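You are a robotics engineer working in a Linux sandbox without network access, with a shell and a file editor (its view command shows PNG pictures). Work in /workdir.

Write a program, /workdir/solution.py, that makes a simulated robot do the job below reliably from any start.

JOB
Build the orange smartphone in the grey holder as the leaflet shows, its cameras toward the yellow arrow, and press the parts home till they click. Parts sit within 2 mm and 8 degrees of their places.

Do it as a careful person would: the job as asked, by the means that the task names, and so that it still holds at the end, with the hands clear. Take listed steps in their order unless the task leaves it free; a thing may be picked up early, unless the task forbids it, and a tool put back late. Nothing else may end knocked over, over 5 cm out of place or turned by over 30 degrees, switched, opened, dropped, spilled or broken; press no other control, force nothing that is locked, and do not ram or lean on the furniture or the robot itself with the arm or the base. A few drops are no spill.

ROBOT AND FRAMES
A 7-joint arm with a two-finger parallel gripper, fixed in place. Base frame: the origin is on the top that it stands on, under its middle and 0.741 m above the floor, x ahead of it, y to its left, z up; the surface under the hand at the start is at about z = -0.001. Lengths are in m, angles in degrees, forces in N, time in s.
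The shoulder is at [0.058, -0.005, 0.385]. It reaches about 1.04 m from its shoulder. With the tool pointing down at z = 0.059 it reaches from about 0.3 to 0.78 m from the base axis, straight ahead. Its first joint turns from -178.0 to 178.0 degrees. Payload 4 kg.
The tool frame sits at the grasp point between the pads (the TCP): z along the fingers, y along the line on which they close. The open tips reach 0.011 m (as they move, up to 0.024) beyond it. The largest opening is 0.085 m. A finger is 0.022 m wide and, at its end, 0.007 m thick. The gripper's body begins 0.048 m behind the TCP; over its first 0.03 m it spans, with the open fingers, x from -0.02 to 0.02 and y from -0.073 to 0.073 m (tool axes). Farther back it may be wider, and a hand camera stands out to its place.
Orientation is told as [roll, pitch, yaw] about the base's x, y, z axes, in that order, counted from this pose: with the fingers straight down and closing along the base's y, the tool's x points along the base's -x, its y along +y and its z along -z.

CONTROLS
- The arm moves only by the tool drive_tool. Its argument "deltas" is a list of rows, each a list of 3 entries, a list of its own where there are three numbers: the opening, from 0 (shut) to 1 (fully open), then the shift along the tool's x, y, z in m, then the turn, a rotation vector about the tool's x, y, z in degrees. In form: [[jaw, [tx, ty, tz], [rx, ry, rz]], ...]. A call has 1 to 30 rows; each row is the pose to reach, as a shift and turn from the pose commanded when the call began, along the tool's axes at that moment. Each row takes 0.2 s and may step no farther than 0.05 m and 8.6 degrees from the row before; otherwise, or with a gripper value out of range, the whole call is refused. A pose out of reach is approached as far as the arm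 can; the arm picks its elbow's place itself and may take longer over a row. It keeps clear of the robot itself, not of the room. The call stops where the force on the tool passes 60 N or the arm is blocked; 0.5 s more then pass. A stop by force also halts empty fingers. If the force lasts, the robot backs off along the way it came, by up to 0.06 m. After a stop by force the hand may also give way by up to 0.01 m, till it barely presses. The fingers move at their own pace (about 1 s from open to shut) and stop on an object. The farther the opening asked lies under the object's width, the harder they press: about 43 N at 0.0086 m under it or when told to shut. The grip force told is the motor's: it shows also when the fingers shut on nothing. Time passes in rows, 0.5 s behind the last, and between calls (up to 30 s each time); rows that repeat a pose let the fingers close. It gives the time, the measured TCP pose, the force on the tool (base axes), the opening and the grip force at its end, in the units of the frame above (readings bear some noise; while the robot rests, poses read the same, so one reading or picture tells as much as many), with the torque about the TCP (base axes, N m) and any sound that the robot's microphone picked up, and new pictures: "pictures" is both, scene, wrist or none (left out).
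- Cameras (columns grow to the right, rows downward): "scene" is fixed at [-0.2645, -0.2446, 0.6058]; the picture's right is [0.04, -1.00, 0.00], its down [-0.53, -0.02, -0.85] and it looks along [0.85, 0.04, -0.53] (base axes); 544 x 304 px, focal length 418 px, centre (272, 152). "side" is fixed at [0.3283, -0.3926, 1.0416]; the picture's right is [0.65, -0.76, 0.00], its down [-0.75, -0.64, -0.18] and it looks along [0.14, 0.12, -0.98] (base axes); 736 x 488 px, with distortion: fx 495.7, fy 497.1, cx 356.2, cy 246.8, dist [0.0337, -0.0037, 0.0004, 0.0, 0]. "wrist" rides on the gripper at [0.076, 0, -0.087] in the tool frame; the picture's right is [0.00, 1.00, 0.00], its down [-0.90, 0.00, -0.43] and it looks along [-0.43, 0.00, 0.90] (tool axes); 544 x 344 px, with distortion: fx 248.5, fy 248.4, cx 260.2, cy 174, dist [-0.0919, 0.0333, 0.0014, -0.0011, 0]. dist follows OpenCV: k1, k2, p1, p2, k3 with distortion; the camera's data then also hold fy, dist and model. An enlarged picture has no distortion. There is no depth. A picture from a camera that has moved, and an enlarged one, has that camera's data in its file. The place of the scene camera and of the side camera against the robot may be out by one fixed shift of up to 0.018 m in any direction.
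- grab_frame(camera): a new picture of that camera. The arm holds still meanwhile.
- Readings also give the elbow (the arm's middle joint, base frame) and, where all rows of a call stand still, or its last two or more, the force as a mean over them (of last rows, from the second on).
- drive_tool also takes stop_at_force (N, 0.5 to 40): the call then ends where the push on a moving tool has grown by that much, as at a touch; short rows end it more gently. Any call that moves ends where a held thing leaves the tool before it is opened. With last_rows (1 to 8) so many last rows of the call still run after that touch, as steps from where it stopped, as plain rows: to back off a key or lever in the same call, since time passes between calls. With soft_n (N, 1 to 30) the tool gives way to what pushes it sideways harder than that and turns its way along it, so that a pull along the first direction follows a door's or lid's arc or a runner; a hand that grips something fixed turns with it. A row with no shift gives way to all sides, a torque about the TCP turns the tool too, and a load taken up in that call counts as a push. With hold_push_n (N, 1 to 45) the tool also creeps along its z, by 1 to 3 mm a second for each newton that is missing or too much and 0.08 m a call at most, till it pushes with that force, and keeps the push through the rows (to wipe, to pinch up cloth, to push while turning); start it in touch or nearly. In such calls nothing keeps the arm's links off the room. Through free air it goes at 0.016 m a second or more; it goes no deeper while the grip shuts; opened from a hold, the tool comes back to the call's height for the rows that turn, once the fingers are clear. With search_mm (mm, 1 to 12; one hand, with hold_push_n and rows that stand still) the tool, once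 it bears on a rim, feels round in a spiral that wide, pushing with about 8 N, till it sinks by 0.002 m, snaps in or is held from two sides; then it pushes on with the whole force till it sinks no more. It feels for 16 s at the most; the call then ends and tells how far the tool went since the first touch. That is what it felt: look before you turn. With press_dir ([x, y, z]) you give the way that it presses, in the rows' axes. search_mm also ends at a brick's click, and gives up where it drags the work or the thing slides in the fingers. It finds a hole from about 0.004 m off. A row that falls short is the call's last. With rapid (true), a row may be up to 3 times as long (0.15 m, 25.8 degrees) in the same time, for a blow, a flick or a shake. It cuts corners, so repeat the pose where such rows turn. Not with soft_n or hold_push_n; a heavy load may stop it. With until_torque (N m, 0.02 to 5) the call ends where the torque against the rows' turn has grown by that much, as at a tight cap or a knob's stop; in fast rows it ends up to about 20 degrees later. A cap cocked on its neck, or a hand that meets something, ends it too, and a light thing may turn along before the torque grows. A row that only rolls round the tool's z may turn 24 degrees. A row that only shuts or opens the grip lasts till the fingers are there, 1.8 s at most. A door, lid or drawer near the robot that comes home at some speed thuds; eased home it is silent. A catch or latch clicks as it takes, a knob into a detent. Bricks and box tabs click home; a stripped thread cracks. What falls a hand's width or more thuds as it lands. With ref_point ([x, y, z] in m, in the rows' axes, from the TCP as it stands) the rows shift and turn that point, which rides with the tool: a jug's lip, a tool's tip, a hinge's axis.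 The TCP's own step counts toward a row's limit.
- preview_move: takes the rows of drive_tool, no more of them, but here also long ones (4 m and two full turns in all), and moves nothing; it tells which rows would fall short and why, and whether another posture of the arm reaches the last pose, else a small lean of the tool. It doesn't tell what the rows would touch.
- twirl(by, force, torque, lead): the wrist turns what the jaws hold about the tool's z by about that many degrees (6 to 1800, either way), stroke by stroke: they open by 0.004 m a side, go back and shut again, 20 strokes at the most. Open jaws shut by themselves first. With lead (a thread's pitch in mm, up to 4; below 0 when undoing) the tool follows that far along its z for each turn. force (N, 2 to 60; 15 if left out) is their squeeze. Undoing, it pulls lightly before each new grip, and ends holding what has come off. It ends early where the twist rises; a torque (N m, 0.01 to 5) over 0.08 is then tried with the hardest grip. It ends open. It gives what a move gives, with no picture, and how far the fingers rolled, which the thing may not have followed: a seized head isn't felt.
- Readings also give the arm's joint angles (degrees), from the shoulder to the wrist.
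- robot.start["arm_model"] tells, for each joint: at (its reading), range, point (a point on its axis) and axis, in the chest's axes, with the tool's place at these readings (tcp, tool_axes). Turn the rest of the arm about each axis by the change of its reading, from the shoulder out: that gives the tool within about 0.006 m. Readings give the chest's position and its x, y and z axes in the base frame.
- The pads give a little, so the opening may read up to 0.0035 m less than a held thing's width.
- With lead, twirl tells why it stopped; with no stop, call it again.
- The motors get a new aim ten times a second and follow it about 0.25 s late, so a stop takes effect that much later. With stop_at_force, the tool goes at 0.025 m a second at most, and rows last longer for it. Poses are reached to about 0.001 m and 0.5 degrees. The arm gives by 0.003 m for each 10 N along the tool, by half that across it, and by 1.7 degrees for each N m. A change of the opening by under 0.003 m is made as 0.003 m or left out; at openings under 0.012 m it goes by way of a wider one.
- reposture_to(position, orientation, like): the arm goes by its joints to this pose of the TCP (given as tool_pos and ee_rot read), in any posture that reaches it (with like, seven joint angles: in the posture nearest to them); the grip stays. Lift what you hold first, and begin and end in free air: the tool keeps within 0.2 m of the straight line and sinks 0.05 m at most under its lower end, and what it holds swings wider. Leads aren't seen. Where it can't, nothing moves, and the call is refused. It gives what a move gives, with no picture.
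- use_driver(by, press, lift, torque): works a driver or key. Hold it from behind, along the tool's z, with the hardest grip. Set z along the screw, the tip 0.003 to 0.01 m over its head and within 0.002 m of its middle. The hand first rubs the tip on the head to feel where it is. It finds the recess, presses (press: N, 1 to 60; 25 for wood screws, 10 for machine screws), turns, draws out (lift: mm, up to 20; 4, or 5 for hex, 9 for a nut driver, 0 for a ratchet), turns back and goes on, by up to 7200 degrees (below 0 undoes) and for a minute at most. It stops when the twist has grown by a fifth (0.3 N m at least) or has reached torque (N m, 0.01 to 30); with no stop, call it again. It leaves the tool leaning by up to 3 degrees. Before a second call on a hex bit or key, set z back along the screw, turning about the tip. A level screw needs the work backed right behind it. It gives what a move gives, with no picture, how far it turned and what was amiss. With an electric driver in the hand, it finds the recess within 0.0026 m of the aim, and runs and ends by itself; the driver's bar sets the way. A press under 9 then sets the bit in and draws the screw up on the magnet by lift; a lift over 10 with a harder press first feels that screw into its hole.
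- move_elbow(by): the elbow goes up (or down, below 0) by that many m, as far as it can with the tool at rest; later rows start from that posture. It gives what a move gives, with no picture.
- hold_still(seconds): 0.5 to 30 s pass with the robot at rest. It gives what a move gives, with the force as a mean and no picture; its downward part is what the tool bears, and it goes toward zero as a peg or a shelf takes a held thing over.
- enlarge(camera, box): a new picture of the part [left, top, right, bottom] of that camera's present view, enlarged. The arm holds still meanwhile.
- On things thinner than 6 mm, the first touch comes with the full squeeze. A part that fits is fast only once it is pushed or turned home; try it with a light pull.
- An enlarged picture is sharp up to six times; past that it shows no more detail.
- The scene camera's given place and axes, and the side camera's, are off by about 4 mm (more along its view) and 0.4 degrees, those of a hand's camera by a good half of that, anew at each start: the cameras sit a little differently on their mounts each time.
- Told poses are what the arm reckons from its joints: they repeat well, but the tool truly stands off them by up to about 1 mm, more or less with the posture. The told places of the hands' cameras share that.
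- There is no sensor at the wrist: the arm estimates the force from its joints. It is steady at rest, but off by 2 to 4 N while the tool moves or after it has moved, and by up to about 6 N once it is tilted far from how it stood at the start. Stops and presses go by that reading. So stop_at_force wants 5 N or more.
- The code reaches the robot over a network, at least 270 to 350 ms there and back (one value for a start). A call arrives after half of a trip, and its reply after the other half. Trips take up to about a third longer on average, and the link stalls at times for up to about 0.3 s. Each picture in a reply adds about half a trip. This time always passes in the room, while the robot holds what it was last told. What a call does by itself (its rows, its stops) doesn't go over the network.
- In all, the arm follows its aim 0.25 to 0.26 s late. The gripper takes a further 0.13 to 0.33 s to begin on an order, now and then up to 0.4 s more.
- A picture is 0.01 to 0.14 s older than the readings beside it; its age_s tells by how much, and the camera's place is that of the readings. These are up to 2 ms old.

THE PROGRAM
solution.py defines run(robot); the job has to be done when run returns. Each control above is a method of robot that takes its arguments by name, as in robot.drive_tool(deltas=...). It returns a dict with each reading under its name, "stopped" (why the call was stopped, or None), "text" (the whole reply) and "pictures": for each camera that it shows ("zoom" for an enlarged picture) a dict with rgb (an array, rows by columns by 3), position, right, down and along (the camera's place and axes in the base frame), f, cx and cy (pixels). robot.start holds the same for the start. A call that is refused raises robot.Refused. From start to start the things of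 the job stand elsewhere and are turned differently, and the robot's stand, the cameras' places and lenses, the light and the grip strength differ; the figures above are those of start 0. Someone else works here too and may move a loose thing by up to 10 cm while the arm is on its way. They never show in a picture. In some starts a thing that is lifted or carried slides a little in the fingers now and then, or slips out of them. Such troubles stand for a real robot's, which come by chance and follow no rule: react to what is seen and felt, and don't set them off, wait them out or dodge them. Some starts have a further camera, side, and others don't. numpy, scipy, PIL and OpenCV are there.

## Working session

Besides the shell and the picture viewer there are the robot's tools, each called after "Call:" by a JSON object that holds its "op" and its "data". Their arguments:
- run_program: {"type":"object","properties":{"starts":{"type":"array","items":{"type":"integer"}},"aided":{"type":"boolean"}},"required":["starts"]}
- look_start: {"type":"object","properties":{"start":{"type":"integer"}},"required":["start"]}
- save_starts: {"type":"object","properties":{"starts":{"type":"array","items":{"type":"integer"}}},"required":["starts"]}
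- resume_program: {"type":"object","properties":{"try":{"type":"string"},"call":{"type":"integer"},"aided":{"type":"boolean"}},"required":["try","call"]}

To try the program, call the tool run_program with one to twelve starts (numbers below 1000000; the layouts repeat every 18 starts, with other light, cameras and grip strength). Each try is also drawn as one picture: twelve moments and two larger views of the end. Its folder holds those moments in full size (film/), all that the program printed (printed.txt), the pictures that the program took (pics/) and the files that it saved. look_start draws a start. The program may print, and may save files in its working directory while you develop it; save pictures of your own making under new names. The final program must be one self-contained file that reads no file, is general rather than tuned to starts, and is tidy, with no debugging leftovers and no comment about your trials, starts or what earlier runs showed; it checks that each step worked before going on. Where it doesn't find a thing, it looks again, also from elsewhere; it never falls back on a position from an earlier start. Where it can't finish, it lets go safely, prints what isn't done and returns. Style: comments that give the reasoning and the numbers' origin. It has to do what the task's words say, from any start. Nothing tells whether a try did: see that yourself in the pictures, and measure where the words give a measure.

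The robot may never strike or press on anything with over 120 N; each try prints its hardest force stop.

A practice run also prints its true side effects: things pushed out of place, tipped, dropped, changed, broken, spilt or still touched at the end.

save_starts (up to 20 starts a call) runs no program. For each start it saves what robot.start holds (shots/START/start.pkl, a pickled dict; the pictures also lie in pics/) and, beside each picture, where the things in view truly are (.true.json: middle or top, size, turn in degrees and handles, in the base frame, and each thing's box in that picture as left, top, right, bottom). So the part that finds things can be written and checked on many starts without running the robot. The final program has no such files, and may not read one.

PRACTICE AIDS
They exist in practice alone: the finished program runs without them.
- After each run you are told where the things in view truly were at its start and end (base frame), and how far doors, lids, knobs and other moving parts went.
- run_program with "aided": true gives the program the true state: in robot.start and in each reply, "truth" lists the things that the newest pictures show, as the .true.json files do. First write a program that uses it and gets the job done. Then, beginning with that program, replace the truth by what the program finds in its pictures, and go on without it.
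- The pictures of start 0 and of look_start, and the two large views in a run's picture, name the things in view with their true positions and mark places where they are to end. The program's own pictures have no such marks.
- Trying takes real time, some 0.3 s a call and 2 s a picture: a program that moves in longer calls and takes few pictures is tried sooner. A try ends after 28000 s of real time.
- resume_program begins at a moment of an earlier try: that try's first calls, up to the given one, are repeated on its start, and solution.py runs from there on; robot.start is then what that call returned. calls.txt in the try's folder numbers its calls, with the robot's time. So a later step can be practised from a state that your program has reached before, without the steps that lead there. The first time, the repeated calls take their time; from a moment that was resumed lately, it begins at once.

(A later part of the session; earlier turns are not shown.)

```bash
cd /workdir && sed -n 330,582p src/6_job.py
```

```text
        way = np.sign(corners[:, 0].mean() - corners[corners[:, 2].argmin(), 0])
        hand = level(*-corners.mean(0)[:2] - (way * fall / 2, 0), -min(*corners[:, 2], *carry(hand, body)[:, 2])) @ hand
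        half = (extent + (fall, 0, 0)) / 2 + (12 if part.size.max() > 80 else 22)
        footprint = lattice(np.eye(4), 7, 1 / 7).reshape(-1, 3) * half
        still_overturned = bench.shape(part) is part.overturned[0] and not turning

        def fits(place):
            return (self.reaches(place @ hand) and bench.bare(carry(place, footprint)).all()
                    and (-26 < hold.release < 46 or bench.roomy(place @ hand, None))
                    and (not still_overturned or self.can_turn_over(place)))

        points = carry(self.at[HOLDER], [(x, y, 0) for x in range(-300, 401, 15) for y in range(-300, 141, 15)])
        places = [arm.upright(*point, twist) @ DOWN for point in points[bench.bare(points)]
                  if arm.leeway(raised(arm.upright(*point), 25)) > 25 for twist in range(-125, 126, 25)]
        places.sort(key=lambda place: apart(place, arm.T) + 2 * abs(arm.twist(place @ DOWN) - arm.twist(arm.T)))
        places = list(itertools.islice(filter(fits, places), 40))
        if not places:
            raise Trouble(f"there is no room to lay the {part.name} down")
        place = min(places, key=lambda place: bench.doubts(place @ hand))
        arm.travel(raised(place @ hand, 14), bench.table + CARRY + fall)
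        arm.touch(14 if turning else 24)  # the camera is not to touch
        self.let_go()
        if abs(hold.release - hold.grip.lean) > 40 or tilt_of(self.at[part]) > 5:
            bench.note(part, part, place)  # it has toppled, and how is left to the next look
            bench.fallen.add(part)

    def locate(self, base, view):
        """Measures the thing that a part goes onto. What is built on it helps, though each part may sit a little off."""
        base = FRAME if base is MAIN_BOARD else base  # too little of the board shows beside a shield
        on_it = [step for step in STEPS if step.part in self.at and step.base in (base, MAIN_BOARD) and step.part is not base]
        things = [base] + [step.part for step in on_it if step in self.built and base is FRAME]
        views = [view.behind([step.part.box(self.at[step.part], 0.6) for step in on_it if step.part is not thing])
                 for thing in things]
        seats = [inv(self.at[base]) @ self.at[thing] for thing in things]

        def measure(guess):
            def sights(x):
                moves = [level(dx, dy, 0, yaw) for dx, dy, yaw in x.reshape(-1, 3)]
                return [(view, thing, guess @ moves[0] @ seat @ move)
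                        for view, thing, seat, move in zip(views, things, seats, [np.eye(4)] + moves[1:])]

            x, shares = adjust(sights, [1, 1, 1] + [0.12, 0.12, 0.6] * (len(things) - 1), reaches([view], guess, 1.2))
            return sum(np.square(shares)), sights(x)[0][2]

        # The frame has 1.5 mm of play in the holder, and a fit may stick on the wrong one of two near edges.
        score, T = max((measure(self.at[base] @ level(*shift)) for shift in ((0, 0), (1, 1), (1, -1), (-1, 1), (-1, -1))),
                       key=lambda result: result[0] * 0.8 ** apart(result[1], self.at[base]))
        if score < 0.1 and base is not HOLDER:  # which is screwed down
            raise Trouble(f"the {base.name} is not where it was")
        self.at[base] = T
        for step in self.built:
            if step.part not in (base, FRAME):
                self.at[step.part] = self.seat(step)

    def place(self, step):
        arm, hold, part = self.arm, self.hold, step.part

        def aim():
            there = raised(self.seat(step), step.hover)
            fingers = carry(there @ inv(hold.T) @ inv(hold.grip.T), hold.grip.points)
            return raised(there, max(self.bench.overlap(fingers, part) + 0.35, 0))

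        hidden = part is COVER  # it hides the frame, which is therefore measured from beside it
        self.travel(arm.within_reach(raised(aim(), 7) @ inv(hold.T) @ level(0, 75 * hidden, -20 * hidden)))
        if hidden:
            view = arm.look(carry(self.at[step.base], step.base.corners(3)))
            self.locate(step.base, view.behind([part.box(arm.T @ hold.T, 1)]))
            arm.move(raised(aim(), 7) @ inv(hold.T))
        for k in range(10):
            view = arm.look(carry(aim(), part.corners(24)))
            self.check_hold(view)
            if not hidden:
                self.locate(step.base, view.behind([part.box(arm.T @ hold.T, 1)]))
            # The seats leave 0.3 mm all round, and the bevels a little more.
            miss = abs(carry(inv(aim()) @ arm.T @ hold.T, part.corners()) - part.corners()).max(0)
            if k and miss[:2].max() < 0.22 + 0.02 * k and miss[2] < 0.6 + 0.1 * k:
                break
            goal, corners, entry = aim() @ inv(hold.T), carry(hold.T, part.corners()), aim()[:3, :3] @ step.entry
            arm.jog(goal, corners, (0.13, 0.13, 0.35), entry)
            arm.settle(goal, corners, (0.3, 0.3, 0.35), entry)
        if step.hover > step.release + 2:
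            arm.touch(step.hover - step.release)
        self.let_go()

    def look_down_on(self, thing, T):
        """A picture from almost straight above; the larger the thing, the farther up and aside the fingers go."""
        arm, size = self.arm, thing.size.max()
        arm.jaw = 0
        over = level(*T[:2, 3], self.bench.table + CARRY + 0.55 * max(size - 25, 0), yaw_of(arm.T)) @ DOWN
        if tilt_of(arm.T) > 15 or abs(arm.twist(over)) > 165 or apart(arm.T, over) > 150:
            over = arm.upright(*over[:3, 3], np.clip(arm.twist(arm.T), -120, 120))
        self.travel(arm.within_reach(over @ level(-45)))
        return arm.look(carry(T, thing.corners(max(20 - size / 8, 5))))

    def inspect(self, step):
        """Measures a part near its seat; returns how far its middle, and its worst corner, are from their places."""
        part, seat = step.part, self.seat(step)
        view = self.look_down_on(part, seat)
        sightings = spot(view, part, raised(seat, max(step.proud, 0.5)), 10, 25, FLAT)
        if not sightings or sightings[0].score < LIKELY:
            self.at[part] = seat
            self.bench.examine(part)
            raise Trouble(f"the {part.name} does not lie flat at its seat")
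        self.bench.note(part, part, flattened(sightings[0].T))
        if part is not COVER:
            self.locate(step.base, view)
        miss = inv(self.seat(step)) @ self.at[part]
        return norm(miss[:2, 3]), abs(carry(miss, part.corners()) - part.corners())[:, :2].max()

    def put_finger_on(self, part, T, turns=90):
        """Touches the middle of a part that lies at about T; returns how much higher it truly lies."""
        arm, top = self.arm, FLOOR if part is FRAME else part.height
        grips = [Grip(0, level(yaw=yaw), shift, 0, top) for yaw in range(0, 360, turns) for shift in (0, -3.5, 3.5, -7, 7)]
        grip = min(grips, key=lambda g: (
            100 * (not self.reaches(T @ g.T)) + 5 * max(self.bench.overlap(carry(T, g.points), part) + 1.9, 0)
            + abs(g.shift) / 20 + abs(arm.twist(T @ g.T) - arm.twist(arm.T)) / 200))
        return self.feel(raised(T @ grip.T @ DOWN, -fingertip(0)), 3) - T[2, 3] - top

    def nudge(self, step, wiggle):
        """Drags a part to its seat under a fingertip, which bears on it with about 4 N more than a touch."""
        arm, T = self.arm, self.at[step.part]
        self.put_finger_on(step.part, T)
        seat, start = self.seat(step), raised(arm.T, -1.5)
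        end = raised(seat, T[2, 3] - seat[2, 3]) @ inv(T) @ start
        circle = [level(0.9 * np.cos(t), 0.9 * np.sin(t)) @ end for t in np.repeat(np.linspace(0, 2 * np.pi, 7), 2)]
        arm.drive([start, start] + line(start, end, 0.7, 2)[:22] + [end], rest=1)
        if wiggle:
            arm.drive(circle + [end])
        arm.rise(12)

    def press(self, step, clicks):
        """Presses a part with the shut fingers; returns whether it is home. `clicks` were heard before its own."""
        arm, part, seat = self.arm, step.part, self.seat(step)
        proud = self.put_finger_on(part, raised(seat, 1.4)) + 1.4
        start, sent, clicked = arm.T, np.zeros(3), False
        if part is FRAME and abs(proud) < 1:
            self.at[FRAME][2, 3] = seat[2, 3] + proud
        # A catch needs up to 45 N, and clicks half way in, so one more step follows. A loose part is only made sure of.
        while not clicked and arm.force[2] < (52 if step.proud else 12) and sent[2] > -38:
            clicked = arm.clicks > clicks
            # The joints give so that the tips drift sideways as they press; each step takes that back.
            move = np.append(start[:2, 3] - arm.T[:2, 3] + arm.force[:2] / 8, -3 if arm.force[2] < 40 else -2)
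            arm.drive([pose(move) @ arm.T], rest=1)
            sent += move
        relieved = pose(-sent) @ arm.T
        arm.drive(line(arm.T, relieved, 8) + [raised(relieved, 8)])
        return arm.clicks > clicks or proud < 0.6

    def seat_part(self, step):
        """Gets a part that lies at its seat home."""
        arm, clicks, play, misses = self.arm, self.arm.clicks, 1.0 * (step.part is FRAME), []
        while True:
            middle, corner = self.inspect(step)
            if (arm.clicks > clicks or middle < 0.8 + play and corner < 1.0 + play) and self.press(step, clicks):
                break
            if len(misses) > 3 or len(misses) > 1 and middle > max(1.5, 0.8 * misses[-2]):
                raise Trouble(f"the {step.part.name} does not go home as it lies")
            self.nudge(step, wiggle=bool(misses) or middle < 0.8)
            misses.append(middle)
        self.built.append(step)
        if arm.clicks > clicks:
            self.clicked.append(step)
            self.at[step.part] = self.seat(step)

    def audit(self):
        """Parts without a catch may have been knocked out of their pockets; those no longer count as built."""
        def score(step, view):
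            seat = self.seat(step)
            return max([s.score for s in spot(view, step.part, seat, 3, 6, FLAT) if apart(s.T, seat) < 1.2], default=0)

        view = self.look_down_on(FRAME, self.at[FRAME])
        self.locate(FRAME, view)
        for step in self.built[1:]:
            # In the wide picture an empty pocket may pass for a steel part.
            if not (step in self.clicked or self.bench.covered(step.part) or score(step, view) > 0.85
                    or score(step, self.arm.look(carry(self.seat(step), step.part.corners(16)))) > LIKELY):
                print(f"the {step.part.name} has left its seat")
                self.built.remove(step)
                self.bench.lose(step.part, self.seat(step))

    def lies_at_seat(self, step):
        miss = inv(self.seat(step)) @ self.at[step.part]
        return norm(miss[:2, 3]) < 9 and abs(yaw_of(miss)) < 25 and step.part not in self.bench.fallen

    def fit_part(self, step):
        lost = step.part not in self.at
        if lost:
            self.bench.search(step.part)
        if not (lost and self.lies_at_seat(step)):
            self.pick(step)
            if not self.hold.direct:
                self.lay_aside()
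                return
            self.place(step)
        self.seat_part(step)
        if step.base in (FRAME, MAIN_BOARD) and step.part is not COVER:
            self.audit()

    def recover(self):
        """Gets the hand empty and clear after a step that went wrong."""
        arm, hold = self.arm, self.hold
        if hold and hold.part in self.at:
            self.hold = None
            arm.grip(hold.grip.width + 2 * PLAY)
        elif hold and (arm.opening < hold.grip.width - 3 or "left the tool" in str(arm.stopped)):
            self.hold = None
            self.bench.lose(hold.part, arm.T @ hold.T)
        arm.move(arm.within_reach(self.above(arm.T)))
        if self.hold:
            self.lay_aside()

    def attempt(self, action, *arguments):
        """Returns whether an action went through; if not, the hand is left clear for the next one."""
        try:
            if self.hold:
                self.recover()
            action(*arguments)
            return True
        except Trouble as trouble:
            print(trouble)
        with contextlib.suppress(Trouble):
            self.recover()
        return False

    def build(self):
        if not any(self.attempt(self.prepare) for _ in range(3)):
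            raise Trouble("the work could not be made out")
        tries = dict.fromkeys(STEPS, 0)
        while len(self.built) < len(STEPS):
            step = next(step for step in STEPS if step not in self.built)
            tries[step] += 1
            if tries[step] > 30:  # each go at turning a part over may take three
                raise Trouble(f"the {step.part.name} does not go in")
            self.attempt(self.fit_part, step)

    def withdraw(self):
        """Sets down whatever is still in the hand, and takes the hand away."""
        arm = self.arm
        if self.hold:
            arm.touch(arm.T[2, 3] - self.bench.table)
            self.let_go()
        arm.move(arm.within_reach(raised(arm.T, max(200 - arm.T[2, 3], 0))))


def run(robot):
    job = Job(robot)
    for stage in (job.build, job.withdraw):
        try:
            stage()
        except Trouble as trouble:
            print(f"Stopping: {trouble}.")
    missing = [step.part.name for step in STEPS if step not in job.built]
    print(f"Not fitted: {', '.join(missing)}." if missing else "The phone is built.")
```

```bash
cd /workdir && cat src/2_kit.py
```

```text
# ------------------------------------------------------------------- the kit
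# Sizes, patterns and colours are measured on enlarged pictures of the kit. A model's
# origin is the middle of its underside; +y is the end that goes toward the arrow.

STEEL, WHITE, BLACK, SLATE = (150, 150, 148), (185, 185, 180), (45, 45, 48), (100, 103, 112)
GOLD, COPPER, RED, ORANGE = (175, 138, 48), (170, 98, 52), (165, 45, 42), (195, 72, 42)
GREEN, BLUE, LENS, INK = (45, 108, 62), (40, 62, 120), (45, 55, 105), (15, 17, 27)


@dataclass
class Face:
    """A level rounded rectangle of one colour.

    Where a wall has the colour of the face above it, the edge that shows is the wall's
    foot. `near` and `far` give that height for the sides toward and away from the camera.
    """
    colour: tuple
    w: float
    h: float
    z: float
    r: float = 0.0
    x: float = 0.0
    y: float = 0.0
    near: float = None
    far: float = None
    exact: bool = True  # whether the outline is true to the thing

    def depth(self, points):
        """How far points lie inside the outline (negative outside)."""
        d = abs(points[..., :2] - (self.x, self.y)) - (self.w / 2 - self.r, self.h / 2 - self.r)
        return self.r - norm(np.maximum(d, 0), axis=-1) - np.minimum(d.max(-1), 0)

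    def outline(self, step):
        """Rows of x, y, outward normal, near height and far height along the outline."""
        a, b, rows = self.w / 2 - self.r, self.h / 2 - self.r, []

        def spread(half):
            n = int(np.ceil(2 * half / step)) if half > 0.35 else 0
            return ((np.arange(n) + 0.5) * 2 / max(n, 1) - 1) * half

        for s in (1, -1):
            rows += [(u, s * self.h / 2, 0, s) for u in spread(a)]
            rows += [(s * self.w / 2, u, s, 0) for u in spread(b)]
        if self.r > 1.2 or not rows:
            n = 4 * int(np.ceil(2 * self.r / step))
            for t in (np.arange(n) + 0.5) * 2 * np.pi / n:
                c, s = np.cos(t), np.sin(t)
                rows.append((np.sign(c) * a + self.r * c, np.sign(s) * b + self.r * s, c, s))
        heights = [self.z if z is None else z for z in (self.near, self.far)]
        return np.array([(x + self.x, y + self.y, nx, ny, *heights) for x, y, nx, ny in rows])


def disc(colour, d, z, **more):
    return Face(colour, d, d, z, d / 2, **more)


def grid(colour, w, h, z, xs, ys, **more):
    return [Face(colour, w, h, z, x=x, y=y, **more) for x in xs for y in ys]


class Model:
    """How a thing looks from above: faces painted one over the other."""

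    def __init__(self, name, height, folds, faces, rim=True, behind=None, legs=0.0):
        self.name, self.faces, self.height, self.behind = name, faces, height, behind
        self.legs = legs  # a bracket is a thin plate on two legs of this height, at its ends along x
        self.folds = folds  # it looks the same after 1/folds of a turn; 0 if it is round
        self.size = np.array([2 * max(abs(f.x) + f.w / 2 for f in faces),
                              2 * max(abs(f.y) + f.h / 2 for f in faces)])
        self.colours = np.array([f.colour for f in faces] + [behind or BLACK], float)
        outlines = [f.outline(np.sqrt(self.size.prod()) / 40 + 0.4) for f in faces if f.exact]
        edges = np.vstack(outlines)
        inner, outer = (self.face_at(edges[:, :2] + s * edges[:, 2:4]) for s in (-0.1, 0.1))
        step = self.colours[outer] - self.colours[inner]
        keep = np.where(outer < 0, rim, step.any(1))
        # The colour step across an edge is known, except at the rim, where anything may lie behind.
        # Metal brightens and darkens with the light, so of a small step only the change of hue counts.
        step -= step.mean(1, keepdims=True) * (abs(step.mean(1, keepdims=True)) < 40)
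        known = ((outer >= 0) | bool(behind)) & (norm(step, axis=1) > 10)
        step *= (known / np.maximum(norm(step, axis=1), 1))[:, None]
        self.edges, self.steps = edges[keep], step[keep]
        self.widths = np.repeat([min(f.w, f.h) for f in faces if f.exact], [len(o) for o in outlines])[keep]
        # Points away from all edges, with the face that each lies on, for comparing colours.
        points = (np.random.default_rng(0).random((300, 2)) - 0.5) * self.size
        index, clear = self.face_at(points), np.min([abs(f.depth(points)) for f in faces], 0)
        keep = (index >= 0) & (clear > 0.2 + self.size.min() / 100)
        self.patches = np.c_[points, self.height_at(points)][keep], index[keep]

    @functools.lru_cache(maxsize=None)
    def blurred(self, blur):
        """The colours at the patches when details are smeared over `blur` mm."""
        points, own = self.patches
        index = self.face_at(points[:, None, :2] + blur * np.random.default_rng(0).normal(size=(24, 2)))
        return self.colours[np.where(index < 0, own[:, None], index)].mean(1)

    def overturned(self):
        """The plain shapes that a fallen part may show: on its back and, if it is stout, on a side."""
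        body, (w, h), t = self.faces[0], self.size, self.height
        folds = 2 if self.folds == 1 else self.folds
        back = Face(body.colour, w, h, t - self.legs - 0.3, body.r, near=body.near if t > 5 else None)
        return [Model(self.name, t, folds, [back], behind=self.behind, legs=self.legs)] + [
            Model(self.name, high, 2, [Face(body.colour, long - 0.6, t, high - 0.4)])
            for long, high in {(w, h), (h, w)} if high < 4.5 * t]

    def face_at(self, points):
        index = np.full(points.shape[:-1], -1)
        for k, face in enumerate(self.faces):
            index[face.depth(points) > 0] = k
        return index

    def height_at(self, points):
        return np.array([face.z for face in self.faces] + [-np.inf])[self.face_at(points)]

    def corners(self, margin=0.0):
        x, y = self.size / 2 + margin
        return np.array(list(itertools.product((-x, x), (-y, y), (0, self.height))))

    def box(self, T, margin=0.0):
        corners = self.corners(margin)
        return T, corners[0], corners[-1]


FLOOR, RIM = 2.4, 3.8  # heights of the frame's pocket floors and of the walls between them

JACK = Model("headphone jack", 4.2, 2, [
    Face(GREEN, 7, 14, 4.0, 0.8), *grid(GOLD, 1.5, 2.2, 4.2, (-2, 2), (-4, 0, 4))])
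EARPIECE = Model("earpiece", 3.4, 2, [Face(STEEL, 15, 9, 3.1, 0.8), Face(BLACK, 12, 6, 3.4, 1.5)])
FRONT_CAMERA = Model("front camera", 4.0, 4, [
    Face(GOLD, 9, 9, 3.7, 0.8), disc(BLACK, 6.4, 4), disc(LENS, 1.4, 4)])
REAR_CAMERA = Model("rear camera", 5.0, 4, [
    Face(STEEL, 12, 12, 4.6, 0.8), disc(BLACK, 9.4, 5), disc(LENS, 2, 5)])
MOTOR = Model("vibration motor", 3.4, 0, [disc(STEEL, 9.9, 3.1), disc(RED, 8, 3.4)])
CARD_READER = Model("memory card reader", 3.2, 2, [
    Face(STEEL, 11, 14, 2.9, 0.8), *grid(GOLD, 0.8, 8, 3.2, np.arange(-3.5, 4, 1.4), (0,))])
SIM_READER = Model("sim reader", 3.2, 2, [
    Face(STEEL, 11, 24, 2.9, 0.8), *grid(BLACK, 2, 4, 3.2, (-2.4, 2.4), (-7, 0, 7))])
SPEAKER = Model("loudspeaker", 4.2, 2, [
    Face(BLACK, 19, 15, 3.9, 1.5, near=0.5), Face(SLATE, 14, 10, 4.2, 2)])
PORT_BOARD = Model("charging port board", 4.2, 1, [
    Face(GREEN, 28, 15, 1.5, 1, near=0.8), Face(STEEL, 8.8, 7, 4.2, 0.8, 2.6, -4, exact=False),
    Face(BLACK, 8, 3.4, 2.6, 0, -8, 3.7, near=1.6),
    *[Face(STEEL, 0.8, 1.5, 1.6, x=x, y=y) for x, y in ((-2.67, 5.5), (4.9, 5.25), (-9.87, -1.15))],
    *[Face(STEEL, 1.5, 0.8, 1.6, x=x, y=y) for x, y in ((5.33, 3.52), (-9.24, 0.52), (-6.97, -5.69), (-5.67, 0))]])
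MAIN_BOARD = Model("main board", 2.6, 1, [
    Face(BLUE, 50, 22, 2.6, 1), Face(WHITE, 3.8, 13.2, 2.6, x=21.6),
    Face(GOLD, 14.55, 16.55, 1.6, 0.8, 11, near=2.6), Face(BLUE, 12.5, 14.5, 1.6, 0.5, 11),
    Face(GOLD, 24.55, 16.55, 1.6, 0.8, -10.5, near=2.6), Face(BLUE, 22.5, 14.5, 1.6, 0.5, -10.5),
    Face(BLACK, 8, 9, 1.6, x=11), Face(BLACK, 11, 11, 1.6, x=-13), Face(BLACK, 5, 7, 1.6, x=-3.5, y=2)])
SMALL_SHIELD = Model("small shield", 2.8, 2, [
    Face(COPPER, 14, 16, 2.5, 0.6), *grid(BLACK, 1, 1, 2.8, (-3.5, 3.5), (-4, 0, 4), r=0.5)])
LARGE_SHIELD = Model("large shield", 2.8, 2, [
    Face(STEEL, 24, 16, 2.5, 0.6), *grid(BLACK, 1, 1, 2.8, (-6, 6), (-4, 0, 4), r=0.5)])
BATTERY = Model("battery", 4.6, 1, [
    Face(BLACK, 40, 57, 4.2, 1.5, near=0.5), Face(WHITE, 38, 49, 4.6, 0.5, y=-3),
    Face(COPPER, 38, 5.6, 4.6, y=24.9)], rim=False)  # its black rim does not show on the frame
WIDE_BRACKET = Model("wide bracket", 4.8, 2, [
    Face(BLACK, 53.2, 21, 4.6, near=3.8), Face(SLATE, 40, 14, 4.8)], legs=3.6)
NARROW_BRACKET = Model("narrow bracket", 4.2, 2, [
    Face(WHITE, 52.6, 14, 4.0), *grid(GOLD, 40, 1.4, 4.2, (0,), (-3, 3))], legs=3.0)
COVER = Model("orange cover", 7.8, 1, [
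    Face(ORANGE, 59, 126, 7.8, 8, near=0), disc(GOLD, 8, 6.8, y=26),
    disc(BLACK, 10, 7.1, x=-18, y=51)], behind=SLATE)  # all else is less orange
COVER_PATCH = Model("patch of the cover", 7.8, 0, [disc(ORANGE, 7, 7.8)])
SENSOR = Model("fingerprint sensor", 2.8, 0, [disc(STEEL, 11.8, 2.5), disc(WHITE, 10, 2.8, exact=False)])
# In some light the sensor's steel is as bright as its white face. Only the edge between them tells its top from its back.
SENSOR_FACE = Model("sensor's face", 2.8, 0, [disc(STEEL, 11.8, 2.5), disc(WHITE, 10, 2.8)], rim=False)
GLASS = Model("camera glass", 2.8, 4, [
    Face(STEEL, 15, 15, 2.5, 1.5), Face(INK, 13, 13, 2.8, 1), disc(LENS, 7, 2.8)])

# The middles of the frame's pockets, which are 0.3 mm wider all round than their parts.
POCKETS = {JACK: (22, 50), EARPIECE: (-2, 53), FRONT_CAMERA: (12, 53), REAR_CAMERA: (-18, 51),
           MOTOR: (21, -32), CARD_READER: (21, -16), SIM_READER: (21, 6), SPEAKER: (15, -50),
           PORT_BOARD: (-10.5, -50), MAIN_BOARD: (0, 31.5), BATTERY: (-6.5, -10.5)}
FRAME = Model("frame", RIM, 1, [
    Face(STEEL, 59, 126, FLOOR, 8), Face(BLACK, 56.4, 123.4, RIM, 6.7, near=FLOOR),
    *[Face(STEEL, *(part.size + 0.6), FLOOR, 0 if part.folds else 5.3, x, y, near=RIM)
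      for part, (x, y) in POCKETS.items()]], rim=False)  # its shiny rim shows several edges

# The holder's bed carries the frame. The arrow is drawn as a disc inside its triangle.
PLATE, BED = 10.2, 24.0
SCREW_HEADS = grid(WHITE, 7.6, 7.6, PLATE + 1, (-42.5, 42.5), (-79, 79), r=3.8)
HOLDER = Model("holder", BED, 1, [
    Face(SLATE, 101, 174, PLATE, 6, near=0), Face(BLACK, 45, 134, BED, near=PLATE),
    *grid(BLACK, 67, 16, BED + 3, (0,), (-59, 59), near=PLATE), *SCREW_HEADS,
    disc(GOLD, 13, BED, y=75, exact=False)])
HOLDER_BOXES = [((-50.5, -87, 0), (50.5, 87, PLATE + 1)), ((-22.5, -67, 0), (22.5, 87, BED))] + [
    ((x - 5.5, y - 8, 0), (x + 5.5, y + 8, BED + 3.9)) for x in (-28, 28) for y in (-59, 59)]

# The sides of the two shut fingers as the wrist camera sees them, with the slit between the pads.
FINGERS = Model("fingers", 0, 2, [Face(SLATE, 11.2, 33.8, 0), Face(BLACK, 1.6, 33.8, 0)])


@dataclass(eq=False)
class Step:
    """A part, what it goes onto, and its seat there."""
    part: Model
    base: Model
    seat: np.ndarray
    proud: float = 0.0  # how far a catch holds it above its seat until it is pressed; 0 if it drops in
    walls: float = 1.6  # how high above the seat something is in its way
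    entry: tuple = (0, 0, 4.5)  # where it comes in from

    @property
    def release(self):
        """A catch takes hold of its part some 2 mm up. Were the part still in the fingers, the frame would shake."""
        return 3.6 * bool(self.proud)

    @property
    def hover(self):
        """The height above the seat at which the part is lined up."""
        return max(self.walls + 0.35, self.release)


def pocket(part, proud=0.0, **more):
    return Step(part, FRAME, level(*POCKETS[part], FLOOR), proud, **more)


# The leaflet's steps 2 to 12, one to a line. Within a line, the order leaves room for the fingers.
STEPS = [
    Step(FRAME, HOLDER, level(z=BED), walls=6),
    pocket(JACK), pocket(EARPIECE),
    pocket(FRONT_CAMERA, 1.4), pocket(REAR_CAMERA, 1.4),
    pocket(MOTOR), pocket(CARD_READER), pocket(SIM_READER),
    pocket(PORT_BOARD, 1.4), pocket(SPEAKER),
    pocket(MAIN_BOARD, 1.4, entry=(0, -1.4, 0)),  # from above it would catch the jack, 0.5 mm away
    Step(LARGE_SHIELD, MAIN_BOARD, level(-10.5, 0, 1.8), 1.2), Step(SMALL_SHIELD, MAIN_BOARD, level(11, 0, 1.8), 1.2),
    pocket(BATTERY, 1.4, walls=4.2),
    *[Step(bracket, FRAME, level(0, y, RIM), 1.4, walls=4.6) for bracket, y in ((WIDE_BRACKET, 31.5), (NARROW_BRACKET, -50))],
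    Step(COVER, FRAME, level(z=FLOOR), 1.4, walls=7),
    Step(SENSOR, COVER, level(0, 26, 6.8), 1.2), Step(GLASS, COVER, level(-18, 51, 6.8), 1.2)]
```

```bash
cd /workdir && cat src/1_geometry.py src/4_arm.py
```

```text
"""Builds the orange smartphone in its holder, in the leaflet's order.

Lengths are in mm and angles in degrees; poses are 4 x 4 matrices in the base frame.
"""
import contextlib
import copy
import functools
import itertools
from dataclasses import dataclass

import cv2
import numpy as np
from scipy.ndimage import binary_fill_holes
from scipy.spatial.transform import Rotation


class Trouble(Exception):
    """A step did not work out."""


# ------------------------------------------------------------------ geometry

DOWN = np.diag([-1.0, 1.0, -1.0, 1.0])  # the tool's axes at roll = pitch = yaw = 0
inv = np.linalg.inv
norm = np.linalg.norm


def pose(place=(0, 0, 0), turn=(0, 0, 0)):
    T = np.eye(4)
    T[:3, :3] = cv2.Rodrigues(np.radians(np.asarray(turn, float)))[0]
    T[:3, 3] = place
    return T


def level(x=0.0, y=0.0, z=0.0, yaw=0.0):
    return pose((x, y, z), (0, 0, yaw))


def carry(T, points):
    return np.asarray(points) @ T[:3, :3].T + T[:3, 3]


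def turn_of(T):
    return Rotation.from_matrix(T[:3, :3]).as_rotvec(degrees=True)


def yaw_of(T):
    return np.degrees(np.arctan2(-T[0, 1], T[1, 1]))


def tilt_of(T):
    return np.degrees(np.arccos(min(1.0, abs(T[2, 2]))))


def flattened(T):
    return level(*T[:3, 3], yaw_of(T))


def wrap(angle, period=360.0):
    return (angle + period / 2) % period - period / 2


def apart(A, B):
    """Distance between two poses as seen from above."""
    return norm(A[:2, 3] - B[:2, 3])



# ------------------------------------------------------------------- the arm

OPEN, PAD = 85.0, 11.0  # the widest opening, and half a finger's width
GIVE = 2.3  # N for each mm that the hand is sent on past a touch


def fingertip(opening):
    """How far the tips reach beyond the TCP; they swing on links 57.5 mm long, and give when pressed together."""
    return np.sqrt(57.5 ** 2 - (opening / 2 - 5.5) ** 2) - 33.4 - 0.3 * (opening < 1)


def line(A, B, step=40.0, turn=8.0):
    """Poses from A (left out) to B, one for each row."""
    shift, turning = B[:3, 3] - A[:3, 3], turn_of(inv(A) @ B)
    n = int(max(norm(shift) / step, norm(turning) / turn)) + 1
    return [pose(shift * k / n) @ A @ pose(turn=turning * k / n) for k in range(1, n + 1)]


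def raised(T, by):
    return level(z=by) @ T


class Arm:
    """Moves the tool and takes pictures with the wrist camera."""

    def __init__(self, robot):
        self.robot, self.jaw, self.clicks = robot, OPEN, 0
        start = robot.start
        self.read(start)
        self.lens = start["pictures"]["wrist"]
        self.mount = inv(self.T) @ told_pose(self.lens)
        joints = (np.array(start["arm_model"]["point"]) @ start["chest axes"] + start["chest position"]) * 1000
        self.shoulder = np.append(joints[0, :2], joints[1, 2])
        self.links = norm(np.diff([joints[1], joints[3], joints[5], self.T[:3, 3]], axis=0), axis=1)
        upper, fore, _ = self.links
        # The wrist's distance from the shoulder with the elbow almost folded, and almost straight.
        bends = np.radians([start["arm_model"]["range"][3][1] - 1, 16])
        self.spans = np.sqrt(upper ** 2 + fore ** 2 + 2 * upper * fore * np.cos(bends))

    def read(self, reply):
        self.T = pose(np.array(reply["tool_pos"]) * 1000)
        self.T[:3, :3] = Rotation.from_euler("xyz", reply["ee_rot"], degrees=True).as_matrix() @ DOWN[:3, :3]
        self.opening, self.stopped = reply["opening"] * 1000, reply["stopped"]
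        self.joints, self.force = np.array(reply["joint angles"]), np.array(reply["contact_force"])
        heard = str(reply.get("heard"))
        self.clicks += heard.count("snap") + heard.count("click") - heard.count("pop")  # a catch pops as it lets go

    def command(self, control, may_stop=False, **arguments):
        try:
            self.read(getattr(self.robot, control)(**arguments))
        except self.robot.Refused as refusal:
            raise Trouble(f"the robot refused: {refusal}") from refusal
        if self.stopped and not may_stop:
            raise Trouble(f"the arm {self.stopped}")

    def holds(self):
        return self.opening > self.jaw + 1.2

    def wrist(self, T):
        return carry(T, (0, 0, -self.links[2])) - self.shoulder

    def heading(self, T):
        """The yaw at which the last joint is in the middle of its range (the camera faces outward)."""
        x, y, _ = self.wrist(T)
        return np.degrees(np.arctan2(y, x)) + 180

    def twist(self, T):
        return wrap(yaw_of(T) - self.heading(T))

    def leeway(self, T):
        """How far a pose is within reach."""
        span = norm(self.wrist(T))
        return min(span - self.spans[0], self.spans[1] - span)

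    def bend(self, T):
        """How far the wrist is bent in a pose, with the elbow up."""
        (upper, fore, _), wrist = self.links, self.wrist(T)
        span = norm(wrist)
        slope = np.arcsin(wrist[2] / span) - np.arccos(min((span ** 2 + fore ** 2 - upper ** 2) / (2 * span * fore), 1))
        return np.degrees(np.arccos(np.append(wrist[:2] / norm(wrist[:2]) * np.cos(slope), np.sin(slope)) @ T[:3, 2]))

    def within_reach(self, T):
        wrist = self.wrist(T)
        radius = np.clip(norm(wrist[:2]), *np.sqrt(np.maximum(self.spans ** 2 - wrist[2] ** 2, 0)))
        return level(*wrist[:2] * (radius / norm(wrist[:2]) - 1)) @ T

    def upright(self, x, y, z, twist=0.0):
        return level(x, y, z, self.heading(level(x, y) @ DOWN) + twist) @ DOWN

    def drive(self, poses, rest=3, **options):
        """Rows count from the measured pose, so that a call that fell short does not mislead the next.

        The arm lags behind its aim, so the last pose is held for `rest` more rows before it is read.
        """
        steps = [inv(self.T) @ T for T in poses + poses[-1:] * rest]
        rows = [[self.jaw / OPEN, (S[:3, 3] / 1000).tolist(), turn_of(S).tolist()] for S in steps]
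        self.command("drive_tool", bool(options), deltas=rows, **options)

    def is_at(self, T, slack):
        miss = inv(self.T) @ T
        return norm(miss[:3, 3]) < slack and norm(turn_of(miss)) < slack / 2

    def follow(self, poses):
        """Drives along a path through free air; returns whether the arm kept to it."""
        for k in range(0, len(poses), 25):
            path = [self.T] + line(self.T, poses[k], 48, 8.5) + poses[k + 1:k + 25]
            self.drive(path[1:])
            if norm(self.force) > 13:  # twice what the estimate may be off by
                back = path[np.argmin([norm((T - self.T)[:3, 3]) for T in path[1:]])::-1][:4]
                self.drive(line(self.T, back[0]) + back[1:])
                raise Trouble("the hand met something")
            if not self.is_at(path[-1], 12):
                return False
        return True

    def move(self, T, step=40.0):
        for _ in range(3):
            self.follow(line(self.T, T, step))
            if self.is_at(T, 2.5):
                return
        raise Trouble("the arm does not get to its aim")

    def rise(self, by):
        self.drive(line(self.T, raised(self.T, by), 10))

    def grip(self, opening):
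        self.jaw = float(np.clip(opening, 0, OPEN))
        self.drive([self.T], rest=0)

    def travel(self, goal, height):
        """Goes up, across at `height` and down to the goal, turning the way that the last joint allows."""
        A, B = (self.within_reach(raised(T, max(height - T[2, 3], 0))) for T in (self.T, goal))
        wound = self.joints[4] + self.joints[6]
        twist = wound + wrap(self.twist(A) - wound)
        turning = self.heading(B) - self.heading(A) + self.twist(B) - twist
        leans = [turn_of(level(yaw=-yaw_of(T)) @ T @ DOWN) for T in (A, B)]
        change = leans[1] - leans[0]
        way = np.linspace(0, 1, int(max(apart(A, B) / 30, (abs(turning) + min(norm(change), 15)) / 8)) + 2)
        shares = [(t, t) for t in way]
        if norm(change) > 15:  # a leaning hand sweeps wide, so the way is made at the least lean
            least = np.clip(-leans[0] @ change / (change @ change), 0, 1)
            lean = np.linspace(0, 1, int(norm(change) / 6) + 2)
            shares = [(0, s) for s in lean[lean < least]] + [(t, least) for t in way] + [(1, s) for s in lean[lean > least]]
        across = [self.within_reach(level(*A[:3, 3] * (1 - t) + B[:3, 3] * t, yaw_of(A) + turning * t)
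                                    @ pose(turn=leans[0] * (1 - s) + leans[1] * s) @ DOWN) for t, s in shares]
        path = [T for ends in zip([self.T, A] + across, [A] + across) for T in line(*ends, turn=8.4)]
        # The elbow and the wrist drift round over many moves; they are put back while the hand is empty.
        if not self.follow(path) or not self.holds() and (abs(self.joints[2]) > 40 or abs(self.joints[4]) > 100):
            self.reposture(self.within_reach(raised(B, 50)))
        if not self.is_at(goal, 2.5):
            self.move(goal)

    def reposture(self, T):
        if self.T[2, 3] < T[2, 3] - 5:
            self.follow(line(self.T, self.within_reach(raised(self.T, T[2, 3] - self.T[2, 3]))))
        angles = Rotation.from_matrix((T @ DOWN)[:3, :3]).as_euler("xyz", degrees=True)
        with contextlib.suppress(self.robot.Refused):  # the posture that the arm has may still do
            self.read(self.robot.reposture_to(position=(T[:3, 3] / 1000).tolist(), orientation=angles.tolist(),
                                              like=[self.heading(T) - 180, 45, 0, 95, 0, 40, self.twist(T)]))

    def jog(self, goal, points, slack, entry=(0, 0, 0)):
        """One try at bringing points that ride with the tool within `slack` (x, y, z) of their goal.

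        The arm ignores steps under a millimetre, and after a larger one it lands some 0.25 mm long
        or short. So it backs out along `entry`, steps to and fro along each axis that is still off,
        and comes back. Returns whether it had to.
        """
        here = carry(self.T, points)
        misses = carry(goal, points) - here
        move, middle = misses.mean(0), here.mean(0)
        off = abs(move) > slack
        askew = (abs(misses - move) > np.maximum(slack, 0.2)).any()
        if not (askew or off.any()):
            return False
        move *= off * np.where(abs(move) > 0.9, 1, 0.7)  # small misses are partly chance
        there = pose(middle + move, askew * 0.8 * turn_of(goal @ inv(self.T))) @ pose(-middle) @ self.T
        if askew or off[:2].any():
            outside = pose(entry) @ there
            aside = pose(1.6 * off) @ outside @ level(yaw=1.2 * askew)
            path = [outside] * bool(np.any(entry)) + line(pose(entry) @ self.T, aside) + [aside, outside, outside]
        else:
            path = [raised(there, 1.6)] * 2
        self.drive(path + [there])
        return True

    def settle(self, goal, points, slack, entry=(0, 0, 0)):
        for k in range(12):
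            if not self.jog(goal, points, np.multiply(slack, 1 + k / 10), entry):
                return

    def touch(self, depth, force=6.0):
        """Sinks slowly until something bears; returns whether it did."""
        self.drive(line(self.T, raised(self.T, -depth), max(1.0, depth / 29)), rest=0, stop_at_force=force)
        return bool(self.stopped)

    def fingers(self):
        """Boxes round the pads, their backs and their links."""
        half, tip, boxes = self.opening / 2, fingertip(self.opening), []
        for T in (self.T, self.T @ level(yaw=180)):
            boxes += [(T, np.array([-12, half - 0.2, tip - 40]), np.array([12, half + 8, tip + 0.5])),
                      (T, np.array([-9, half + 6, tip - 40]), np.array([9, half + 17, tip - 4])),
                      (T, np.array([-20, max(half - 6, min(half, 9)), -80]), np.array([20, half + 50, tip - 38]))]
        return boxes

    def look(self, points=None):
        """A picture of the given points, as large as it gets, or of the whole view."""
        camera, size = self.T @ self.mount, np.array(self.lens["rgb"].shape[1::-1])
        low, high = np.zeros(2), size
        if points is not None:
            q = carry(inv(camera), points)
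            pixels = (self.lens["cx"], self.lens["cy"]) + self.lens["f"] * q[:, :2] / np.maximum(q[:, 2:], 1)
            low, high = np.clip([pixels.min(0), pixels.max(0)], 0, size)
        extent = size * max(((high - low) / size).max(), 1 / 6)
        corner = np.clip((low + high - extent) / 2, 0, size - extent)
        reply = self.robot.enlarge(camera="wrist", box=[int(v) for v in (*corner, *(corner + extent))])
        return View(reply["pictures"]["zoom"], camera, self.fingers())
```

```bash
cd /workdir && cat src/3_vision.py
```

```text
# -------------------------------------------------------------------- vision


def told_pose(picture):
    T = pose(np.array(picture["position"]) * 1000)
    T[:3, :3] = Rotation.from_matrix(np.transpose([picture[k] for k in ("right", "down", "along")])).as_matrix()
    return T


class View:
    """An undistorted picture, its camera's pose, and boxes (pose, low, high) that hide things in it."""

    def __init__(self, picture, T=None, boxes=()):
        rgb, self.f = np.ascontiguousarray(picture["rgb"]), picture["f"]
        self.centre = np.array([picture["cx"], picture["cy"]]) - 0.5
        if picture.get("dist") is not None:
            K = np.array([[self.f, 0, self.centre[0]], [0, self.f, self.centre[1]], [0, 0, 1]])
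            lens = K.copy()
            lens[1, 1] = picture.get("fy", self.f)
            rgb = cv2.undistort(rgb, lens, np.array(picture["dist"], float), None, K)
        self.rgb = cv2.GaussianBlur(rgb.astype(np.float32), (0, 0), 0.7)
        self.shape = np.array(rgb.shape[1::-1])
        self.T = told_pose(picture) if T is None else T
        self.boxes = list(boxes)

    def behind(self, boxes):
        """The same view with more things in the way."""
        view = copy.copy(self)
        view.boxes = self.boxes + boxes
        return view

    def pixels(self, points):
        q = (points - self.T[:3, 3]) @ self.T[:3, :3]
        return self.centre + self.f * q[..., :2] / np.maximum(q[..., 2:], 1)

    def sample(self, pixels):
        return cv2.remap(self.rgb, np.clip(pixels, -9, 9999).astype(np.float32), None, cv2.INTER_CUBIC,
                         borderMode=cv2.BORDER_REPLICATE)

    def slide(self, T, z):
        """Moves a pose along the line of sight to the height z."""
        ray = T[:3, 3] - self.T[:3, 3]
        return pose(ray * (z - T[2, 3]) / ray[2]) @ T

    def grain(self, point):
        """The size of a pixel at a point."""
        return max((point - self.T[:3, 3]) @ self.T[:3, 2], 1) / self.f

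    def shows(self, points):
        pixels = self.pixels(points)
        seen = ((pixels > 3) & (pixels < self.shape - 4)).all(-1)
        for T, low, high in self.boxes:
            eye = carry(inv(T), self.T[:3, 3])
            ray = carry(inv(T), points) - eye + 1e-9
            a, b = (low - eye) / ray, (high - eye) / ray
            enter, leave = np.minimum(a, b).max(-1), np.maximum(a, b).min(-1)
            seen &= (enter > leave) | (enter > 1) | (leave < 0)
        return seen


def edges_of(model, T, eye):
    """The model's edge points and normals, in its own axes, as they show from `eye`."""
    e = model.edges
    toward = ((carry(inv(T), eye)[:2] - e[:, :2]) * e[:, 2:4]).sum(1) > 0
    return np.c_[e[:, :2], np.where(toward, e[:, 4], e[:, 5])], np.c_[e[:, 2:4], np.zeros(len(e))]


class Match:
    """The picture's edges within `reach` pixels of where a model at T would have them."""

    def __init__(self, view, model, T, reach):
        points, normals = edges_of(model, T, view.T[:3, 3])
        seen = view.shows(carry(T, points)) & (model.widths > 3 * view.grain(T[:3, 3]))
        self.count, self.points, self.across = seen.sum(), points[seen], np.zeros((0, 2))
        self.found = self.weight = self.skew = np.zeros(0)
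        known, side = model.steps[seen].any(1), np.argmax(np.c_[normals, -normals][seen], 1)
        # Many things have a like outline, so the pattern inside has to agree as well; if there is none, every side.
        self.kinds = (known, ~known) if model.steps.any() else [side == k for k in set(side)]
        if not self.count:
            return
        normals, steps = normals[seen], model.steps[seen]
        at = view.pixels(carry(T, self.points))
        along = view.pixels(carry(T, self.points + 0.1 * np.cross(normals, (0, 0, 1)))) - at
        along /= norm(along, axis=1)[:, None]
        across = along[:, ::-1] * (1, -1)
        outward = view.pixels(carry(T, self.points + 0.1 * normals)) - at
        self.across = across * np.sign((outward * across).sum(1))[:, None]
        s = np.arange(-reach - 1.5, reach + 1.6, 0.5)
        line = at[:, None] + s[:, None] * self.across[:, None]
        left, middle, right = (view.sample(line + k * along[:, None]) for k in (-1.2, 0, 1.2))
        profile = (left + middle + right) / 3
        slope, s = profile[:, 4:] - profile[:, :-4], s[3:-3]
        power = np.where(known[:, None], (slope * steps[:, None]).sum(2), norm(slope, axis=2))
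        before, here, after = power[:, :-2], power[:, 1:-1], power[:, 2:]
        peaks = np.where((here >= before) & (here >= after) & (here > 6), here, 0)  # grain stays under 6
        best = np.arange(self.count), np.argmax(np.sqrt(peaks) * np.exp(-0.5 * (s / reach) ** 2), 1)
        a, b, c = before[best], here[best], after[best]
        offset = s[best[1]] + np.clip(0.25 * (a - c) / np.minimum(a - 2 * b + c, -1e-6), -0.25, 0.25)
        self.found = (at * self.across).sum(1) + offset
        # In a mesh or in print there is some edge everywhere, but it seldom runs the right way.
        self.skew = norm((right - left)[:, 3:-3][best], axis=1) / np.maximum(norm(slope[:, 1:-1][best], axis=1), 6)
        self.skew *= np.minimum(model.widths[seen] / view.grain(T[:3, 3]) / 10, 1)  # small shapes look rounded
        # Rims are bevelled and catch the light, so printed edges count for more.
        self.weight = (peaks[best] > 0) * np.where(known, 1.0, 0.25)

    def misses(self, view, T):
        return (view.pixels(carry(T, self.points)) * self.across).sum(1) - self.found


def reaches(views, T, off):
    """How many pixels to look for edges, round by round, if a pose is right to about `off` mm."""
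    return np.geomspace(np.clip(off / min(view.grain(T[:3, 3]) for view in views), 3, 24), 2, 4)


def adjust(sights, spread, rounds):
    """Robust least squares on edges.

    sights(x) lists (view, model, pose) for the unknowns x, which lie within about `spread`
    of zero. Returns x and, for each sight, the share of its visible edges that agree.
    """
    x, stiffness = np.zeros(len(spread)), 1 / np.square(spread)
    for reach in rounds:
        matches = [Match(*sight, reach) for sight in sights(x)]

        def misses(values):
            return np.concatenate([m.misses(view, T) for m, (view, _, T) in zip(matches, sights(values))])

        r, weight = misses(x), np.concatenate([m.weight for m in matches])
        J = np.stack([(misses(x + e) - r) * 1e3 for e in 1e-3 * np.eye(len(x))], 1)
        d = np.zeros(len(x))
        for k in range(6):
            w = weight / (1 + ((r + J @ d) / max(0.7, reach / (1 + k))) ** 2) ** 2 / 0.4 ** 2
            d = -np.linalg.solve((J.T * w) @ J + np.diag(stiffness), (J.T * w) @ r + stiffness * x)
        x += d
    shares = []
    for m, (view, _, T) in zip(matches, sights(x)):
        slack = 1 + np.where(m.weight < 1, 0.2, 0.03) / view.grain(T[:3, 3])
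        agree = (m.weight > 0) & (m.skew < 0.6) & (abs(m.misses(view, T)) < slack)
        worst = sorted(agree[kind].mean() for kind in m.kinds if kind.sum() >= 4)[:2]
        shares.append(np.sqrt(worst[0] * worst[-1]) if worst else 0.0)
    return x, shares


def fit(model, views, T, spread, off=0.8):
    """Refines a pose that is right to about `off` mm; returns it and the least share of agreeing edges."""
    def sights(x):
        moved = T @ pose(x[:3], x[3:6])
        # Each further picture's told place is good to 0.15 mm against the first one's.
        shifts = np.vstack([np.zeros(3), x[6:].reshape(-1, 3)])
        return [(view, model, pose(shift) @ moved) for view, shift in zip(views, shifts)]

    x, shares = adjust(sights, [*spread] + [0.15] * (3 * len(views) - 3), reaches(views, T, off))
    return T @ pose(x[:3], x[3:6]), min(shares)


def hue(rgb):
    """Colour without brightness, and brightness, both on a log scale."""
    logs = np.log(np.maximum(rgb, 0) + 15)
    return logs - logs.mean(-1, keepdims=True), logs.mean(-1)


def likeness(view, model, T):
    """How well the colours inside the outline agree with the model's, from 0 to 1."""
    points, index = model.patches
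    points = carry(T, points)
    seen = view.shows(points)
    if seen.mean() < 0.25:
        return 0.0
    index = index[seen]
    tint, light = hue(view.sample(view.pixels(points[seen])[None])[0])
    tint0, light0 = hue(model.blurred(round(1.2 * view.grain(T[:3, 3]), 1))[seen])
    fading = np.maximum(norm(tint, axis=1), 0.55) / np.maximum(norm(tint0, axis=1), 0.55)
    tint0 *= np.minimum(fading, 1)[:, None]  # glare washes a strong colour out, but not to grey
    weight = 1 / np.sqrt(np.bincount(index)[index])
    gain = np.clip(np.average(light - light0, weights=weight), -0.7, 0.6)  # from deep shade to glare
    miss = (norm(tint - tint0, axis=1) / (0.25 + 0.3 * norm(tint0, axis=1))) ** 4 + ((light - light0 - gain) / 0.55) ** 4
    return np.average(1 / (1 + miss), weights=weight)


@dataclass
class Sighting:
    score: float
    T: np.ndarray
    shape: Model

    def seen_in(self, view):
        """The score, less the share of the thing that is out of sight."""
        return self.score * view.shows(carry(self.T, self.shape.patches[0])).mean()


def lattice(T, n, cell, z=0.0):
    """A square grid of points that reaches n cells from a pose's origin."""
    ticks = np.arange(-n, n + 1) * cell
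    return carry(T, np.dstack([*np.meshgrid(ticks, ticks), np.full((len(ticks),) * 2, z)]))


def laid_flat(view, points, cell):
    """The picture laid onto a grid of points, on a log scale."""
    over = int(np.clip(round(cell / view.grain(points.mean((0, 1)))), 1, 3))
    flat = view.sample(cv2.resize(view.pixels(points), None, fx=over, fy=over))
    flat = cv2.resize(flat, points.shape[1::-1], interpolation=cv2.INTER_AREA)
    return cv2.GaussianBlur(np.log(np.maximum(flat, 0) + 25), (0, 0), 0.6)


def edge_directions(view, points, cell):
    """The doubled direction of the picture's edges at a grid of points."""
    flat = laid_flat(view, points, cell)
    gx, gy = (cv2.Sobel(flat, -1, *order, scale=1 / 8) for order in ((1, 0), (0, 1)))
    xx, yy, xy = (gx * gx).sum(2), (gy * gy).sum(2), (gx * gy).sum(2)
    return (np.dstack([xx - yy, 2 * xy]) * (view.shows(points) / (xx + yy + 0.06 ** 2))[..., None]).astype(np.float32)


def spot(view, model, guess, radius, swing=180.0, spread=(2, 2, 0.5, 0.1, 0.1, 5)):
    """Sightings of a model within `radius` and `swing` of a guess, in the guess's plane, best first.

    Edge directions propose places whatever lies behind; fitted edges and colours then score them.
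    A wide search is made on a coarse grid first.
    """
    eye, top, coarse = view.T[:3, 3], np.median(model.edges[:, 5]), radius > 30
    size = np.sqrt(model.size.prod())
    cell = max(size / 30 + 0.4 if coarse else size / 45, 0.25, 0.8 * view.grain(guess[:3, 3]))
    half = int(norm(model.size) / 2 / cell) + 3
    n = int(radius / cell) + half
    ticks = np.arange(-n, n + 1) * cell
    field = edge_directions(view, lattice(guess, n, cell, top), cell)
    swing = min(swing, 180 / model.folds) if model.folds else 0
    yaws = np.linspace(-swing, swing, 2 * int(np.radians(swing) * half / 1.7 + 1) + 1) if swing > 3 else [0]
    scores = []
    for yaw in yaws:
        turn = level(yaw=yaw)
        edge, normal = (carry(turn, v[model.widths > 2 * cell]) for v in edges_of(model, guess @ turn, eye))
        ray = carry(inv(guess), eye) - edge
        edge = edge + ray * (top - edge[:, 2:]) / ray[:, 2:]
        column, row = np.clip(np.round(edge[:, :2] / cell).astype(int) + half, 0, 2 * half).T
        pattern = np.zeros((2 * half + 1, 2 * half + 1, 2), np.float32)
        np.add.at(pattern, (row, column), np.c_[normal[:, 0] ** 2 - normal[:, 1] ** 2, 2 * normal[:, 0] * normal[:, 1]])
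        scores.append(cv2.matchTemplate(field, pattern / len(edge), cv2.TM_CCORR))
    scores = np.array(scores)
    best, ranked = scores.max(0), []
    peaks = np.argwhere((best > 0.15) & (best == cv2.dilate(best, np.ones((5, 5)))))
    for r, c in sorted(peaks, key=lambda peak: -best[tuple(peak)])[:25]:
        # Edges hardly tell a thing from itself turned end for end; its colours do.
        for reverse in (0, 180) if swing == 180 else (0,):
            T = guess @ level(ticks[c + half], ticks[r + half], 0, yaws[scores[:, r, c].argmax()] + reverse)
            ranked.append(Sighting(best[r, c] * likeness(view, model, T), T, model))
    sightings = []
    for candidate in sorted(ranked, key=lambda s: -s.score)[:3]:
        if candidate.score > 0.08 and coarse:
            sightings += spot(view, model, candidate.T, min(3 * cell, 30), 8, spread)[:1]
        elif candidate.score > 0.08 and not any(s.score > 0.9 for s in sightings):
            T, share = fit(model, [view], candidate.T, spread, 2 * cell)
            sightings.append(Sighting(share * likeness(view, model, T), T, model))
    return sorted(sightings, key=lambda s: -s.score)


def blobs(view, part, middle, half):
    """Poses of patches that stand out from what is round them and could be the part, seen from any side."""
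    cell = max(part.size.min() / 15, 1)
    points = lattice(middle, int(half / cell), cell)
    flat = np.clip((laid_flat(view, points, cell) - 3.1) * 100, 0, 255).astype(np.uint8)
    odd = (norm(flat - cv2.medianBlur(flat, 45).astype(float), axis=2) > 45) & view.shows(points)
    odd = cv2.morphologyEx(odd.astype(np.uint8), cv2.MORPH_OPEN, np.ones((3, 3)))  # drops thin shadows
    _, _, sizes, centres = cv2.connectedComponentsWithStats(odd)
    return [pose(points[round(row), round(column)] - middle[:3, 3]) @ middle
            for (column, row), area in zip(centres[1:], sizes[1:, cv2.CC_STAT_AREA] * cell ** 2)
            if 0.7 * part.size.min() * part.height < area < 3 * part.size.prod()]


def shows_face(view, part, T):
    """The cover and the sensor look alike from both sides, but for a hole and a fine ring."""
    if part is COVER:
        hole = T @ level(*POCKETS[REAR_CAMERA])
        return view.shows(carry(hole, COVER_PATCH.corners())).all() and likeness(view, COVER_PATCH, hole) < 0.5
    return part is not SENSOR or fit(SENSOR_FACE, [view], T, (1, 1, 2, 0.1, 0.1, 0.1))[1] > 0.4


def on_side(view, part, shape, T):
    """The pose of a part that stands on a side: it faces the camera if its pattern shows, and else away."""
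    if carry(inv(T), view.T[:3, 3])[1] < 0:
        T = T @ level(yaw=180)
    upright = pose((0, -part.height / 2, shape.height / 2), (-90, 0, 0)) @ level(yaw=90 * (shape.height != part.size[1]))
    facing = any(s.score > 0.4 for half in (0, 180) for s in spot(view, part, T @ upright @ level(yaw=half), 3, 0))
    return T @ level(yaw=180 * (not facing)) @ upright
```

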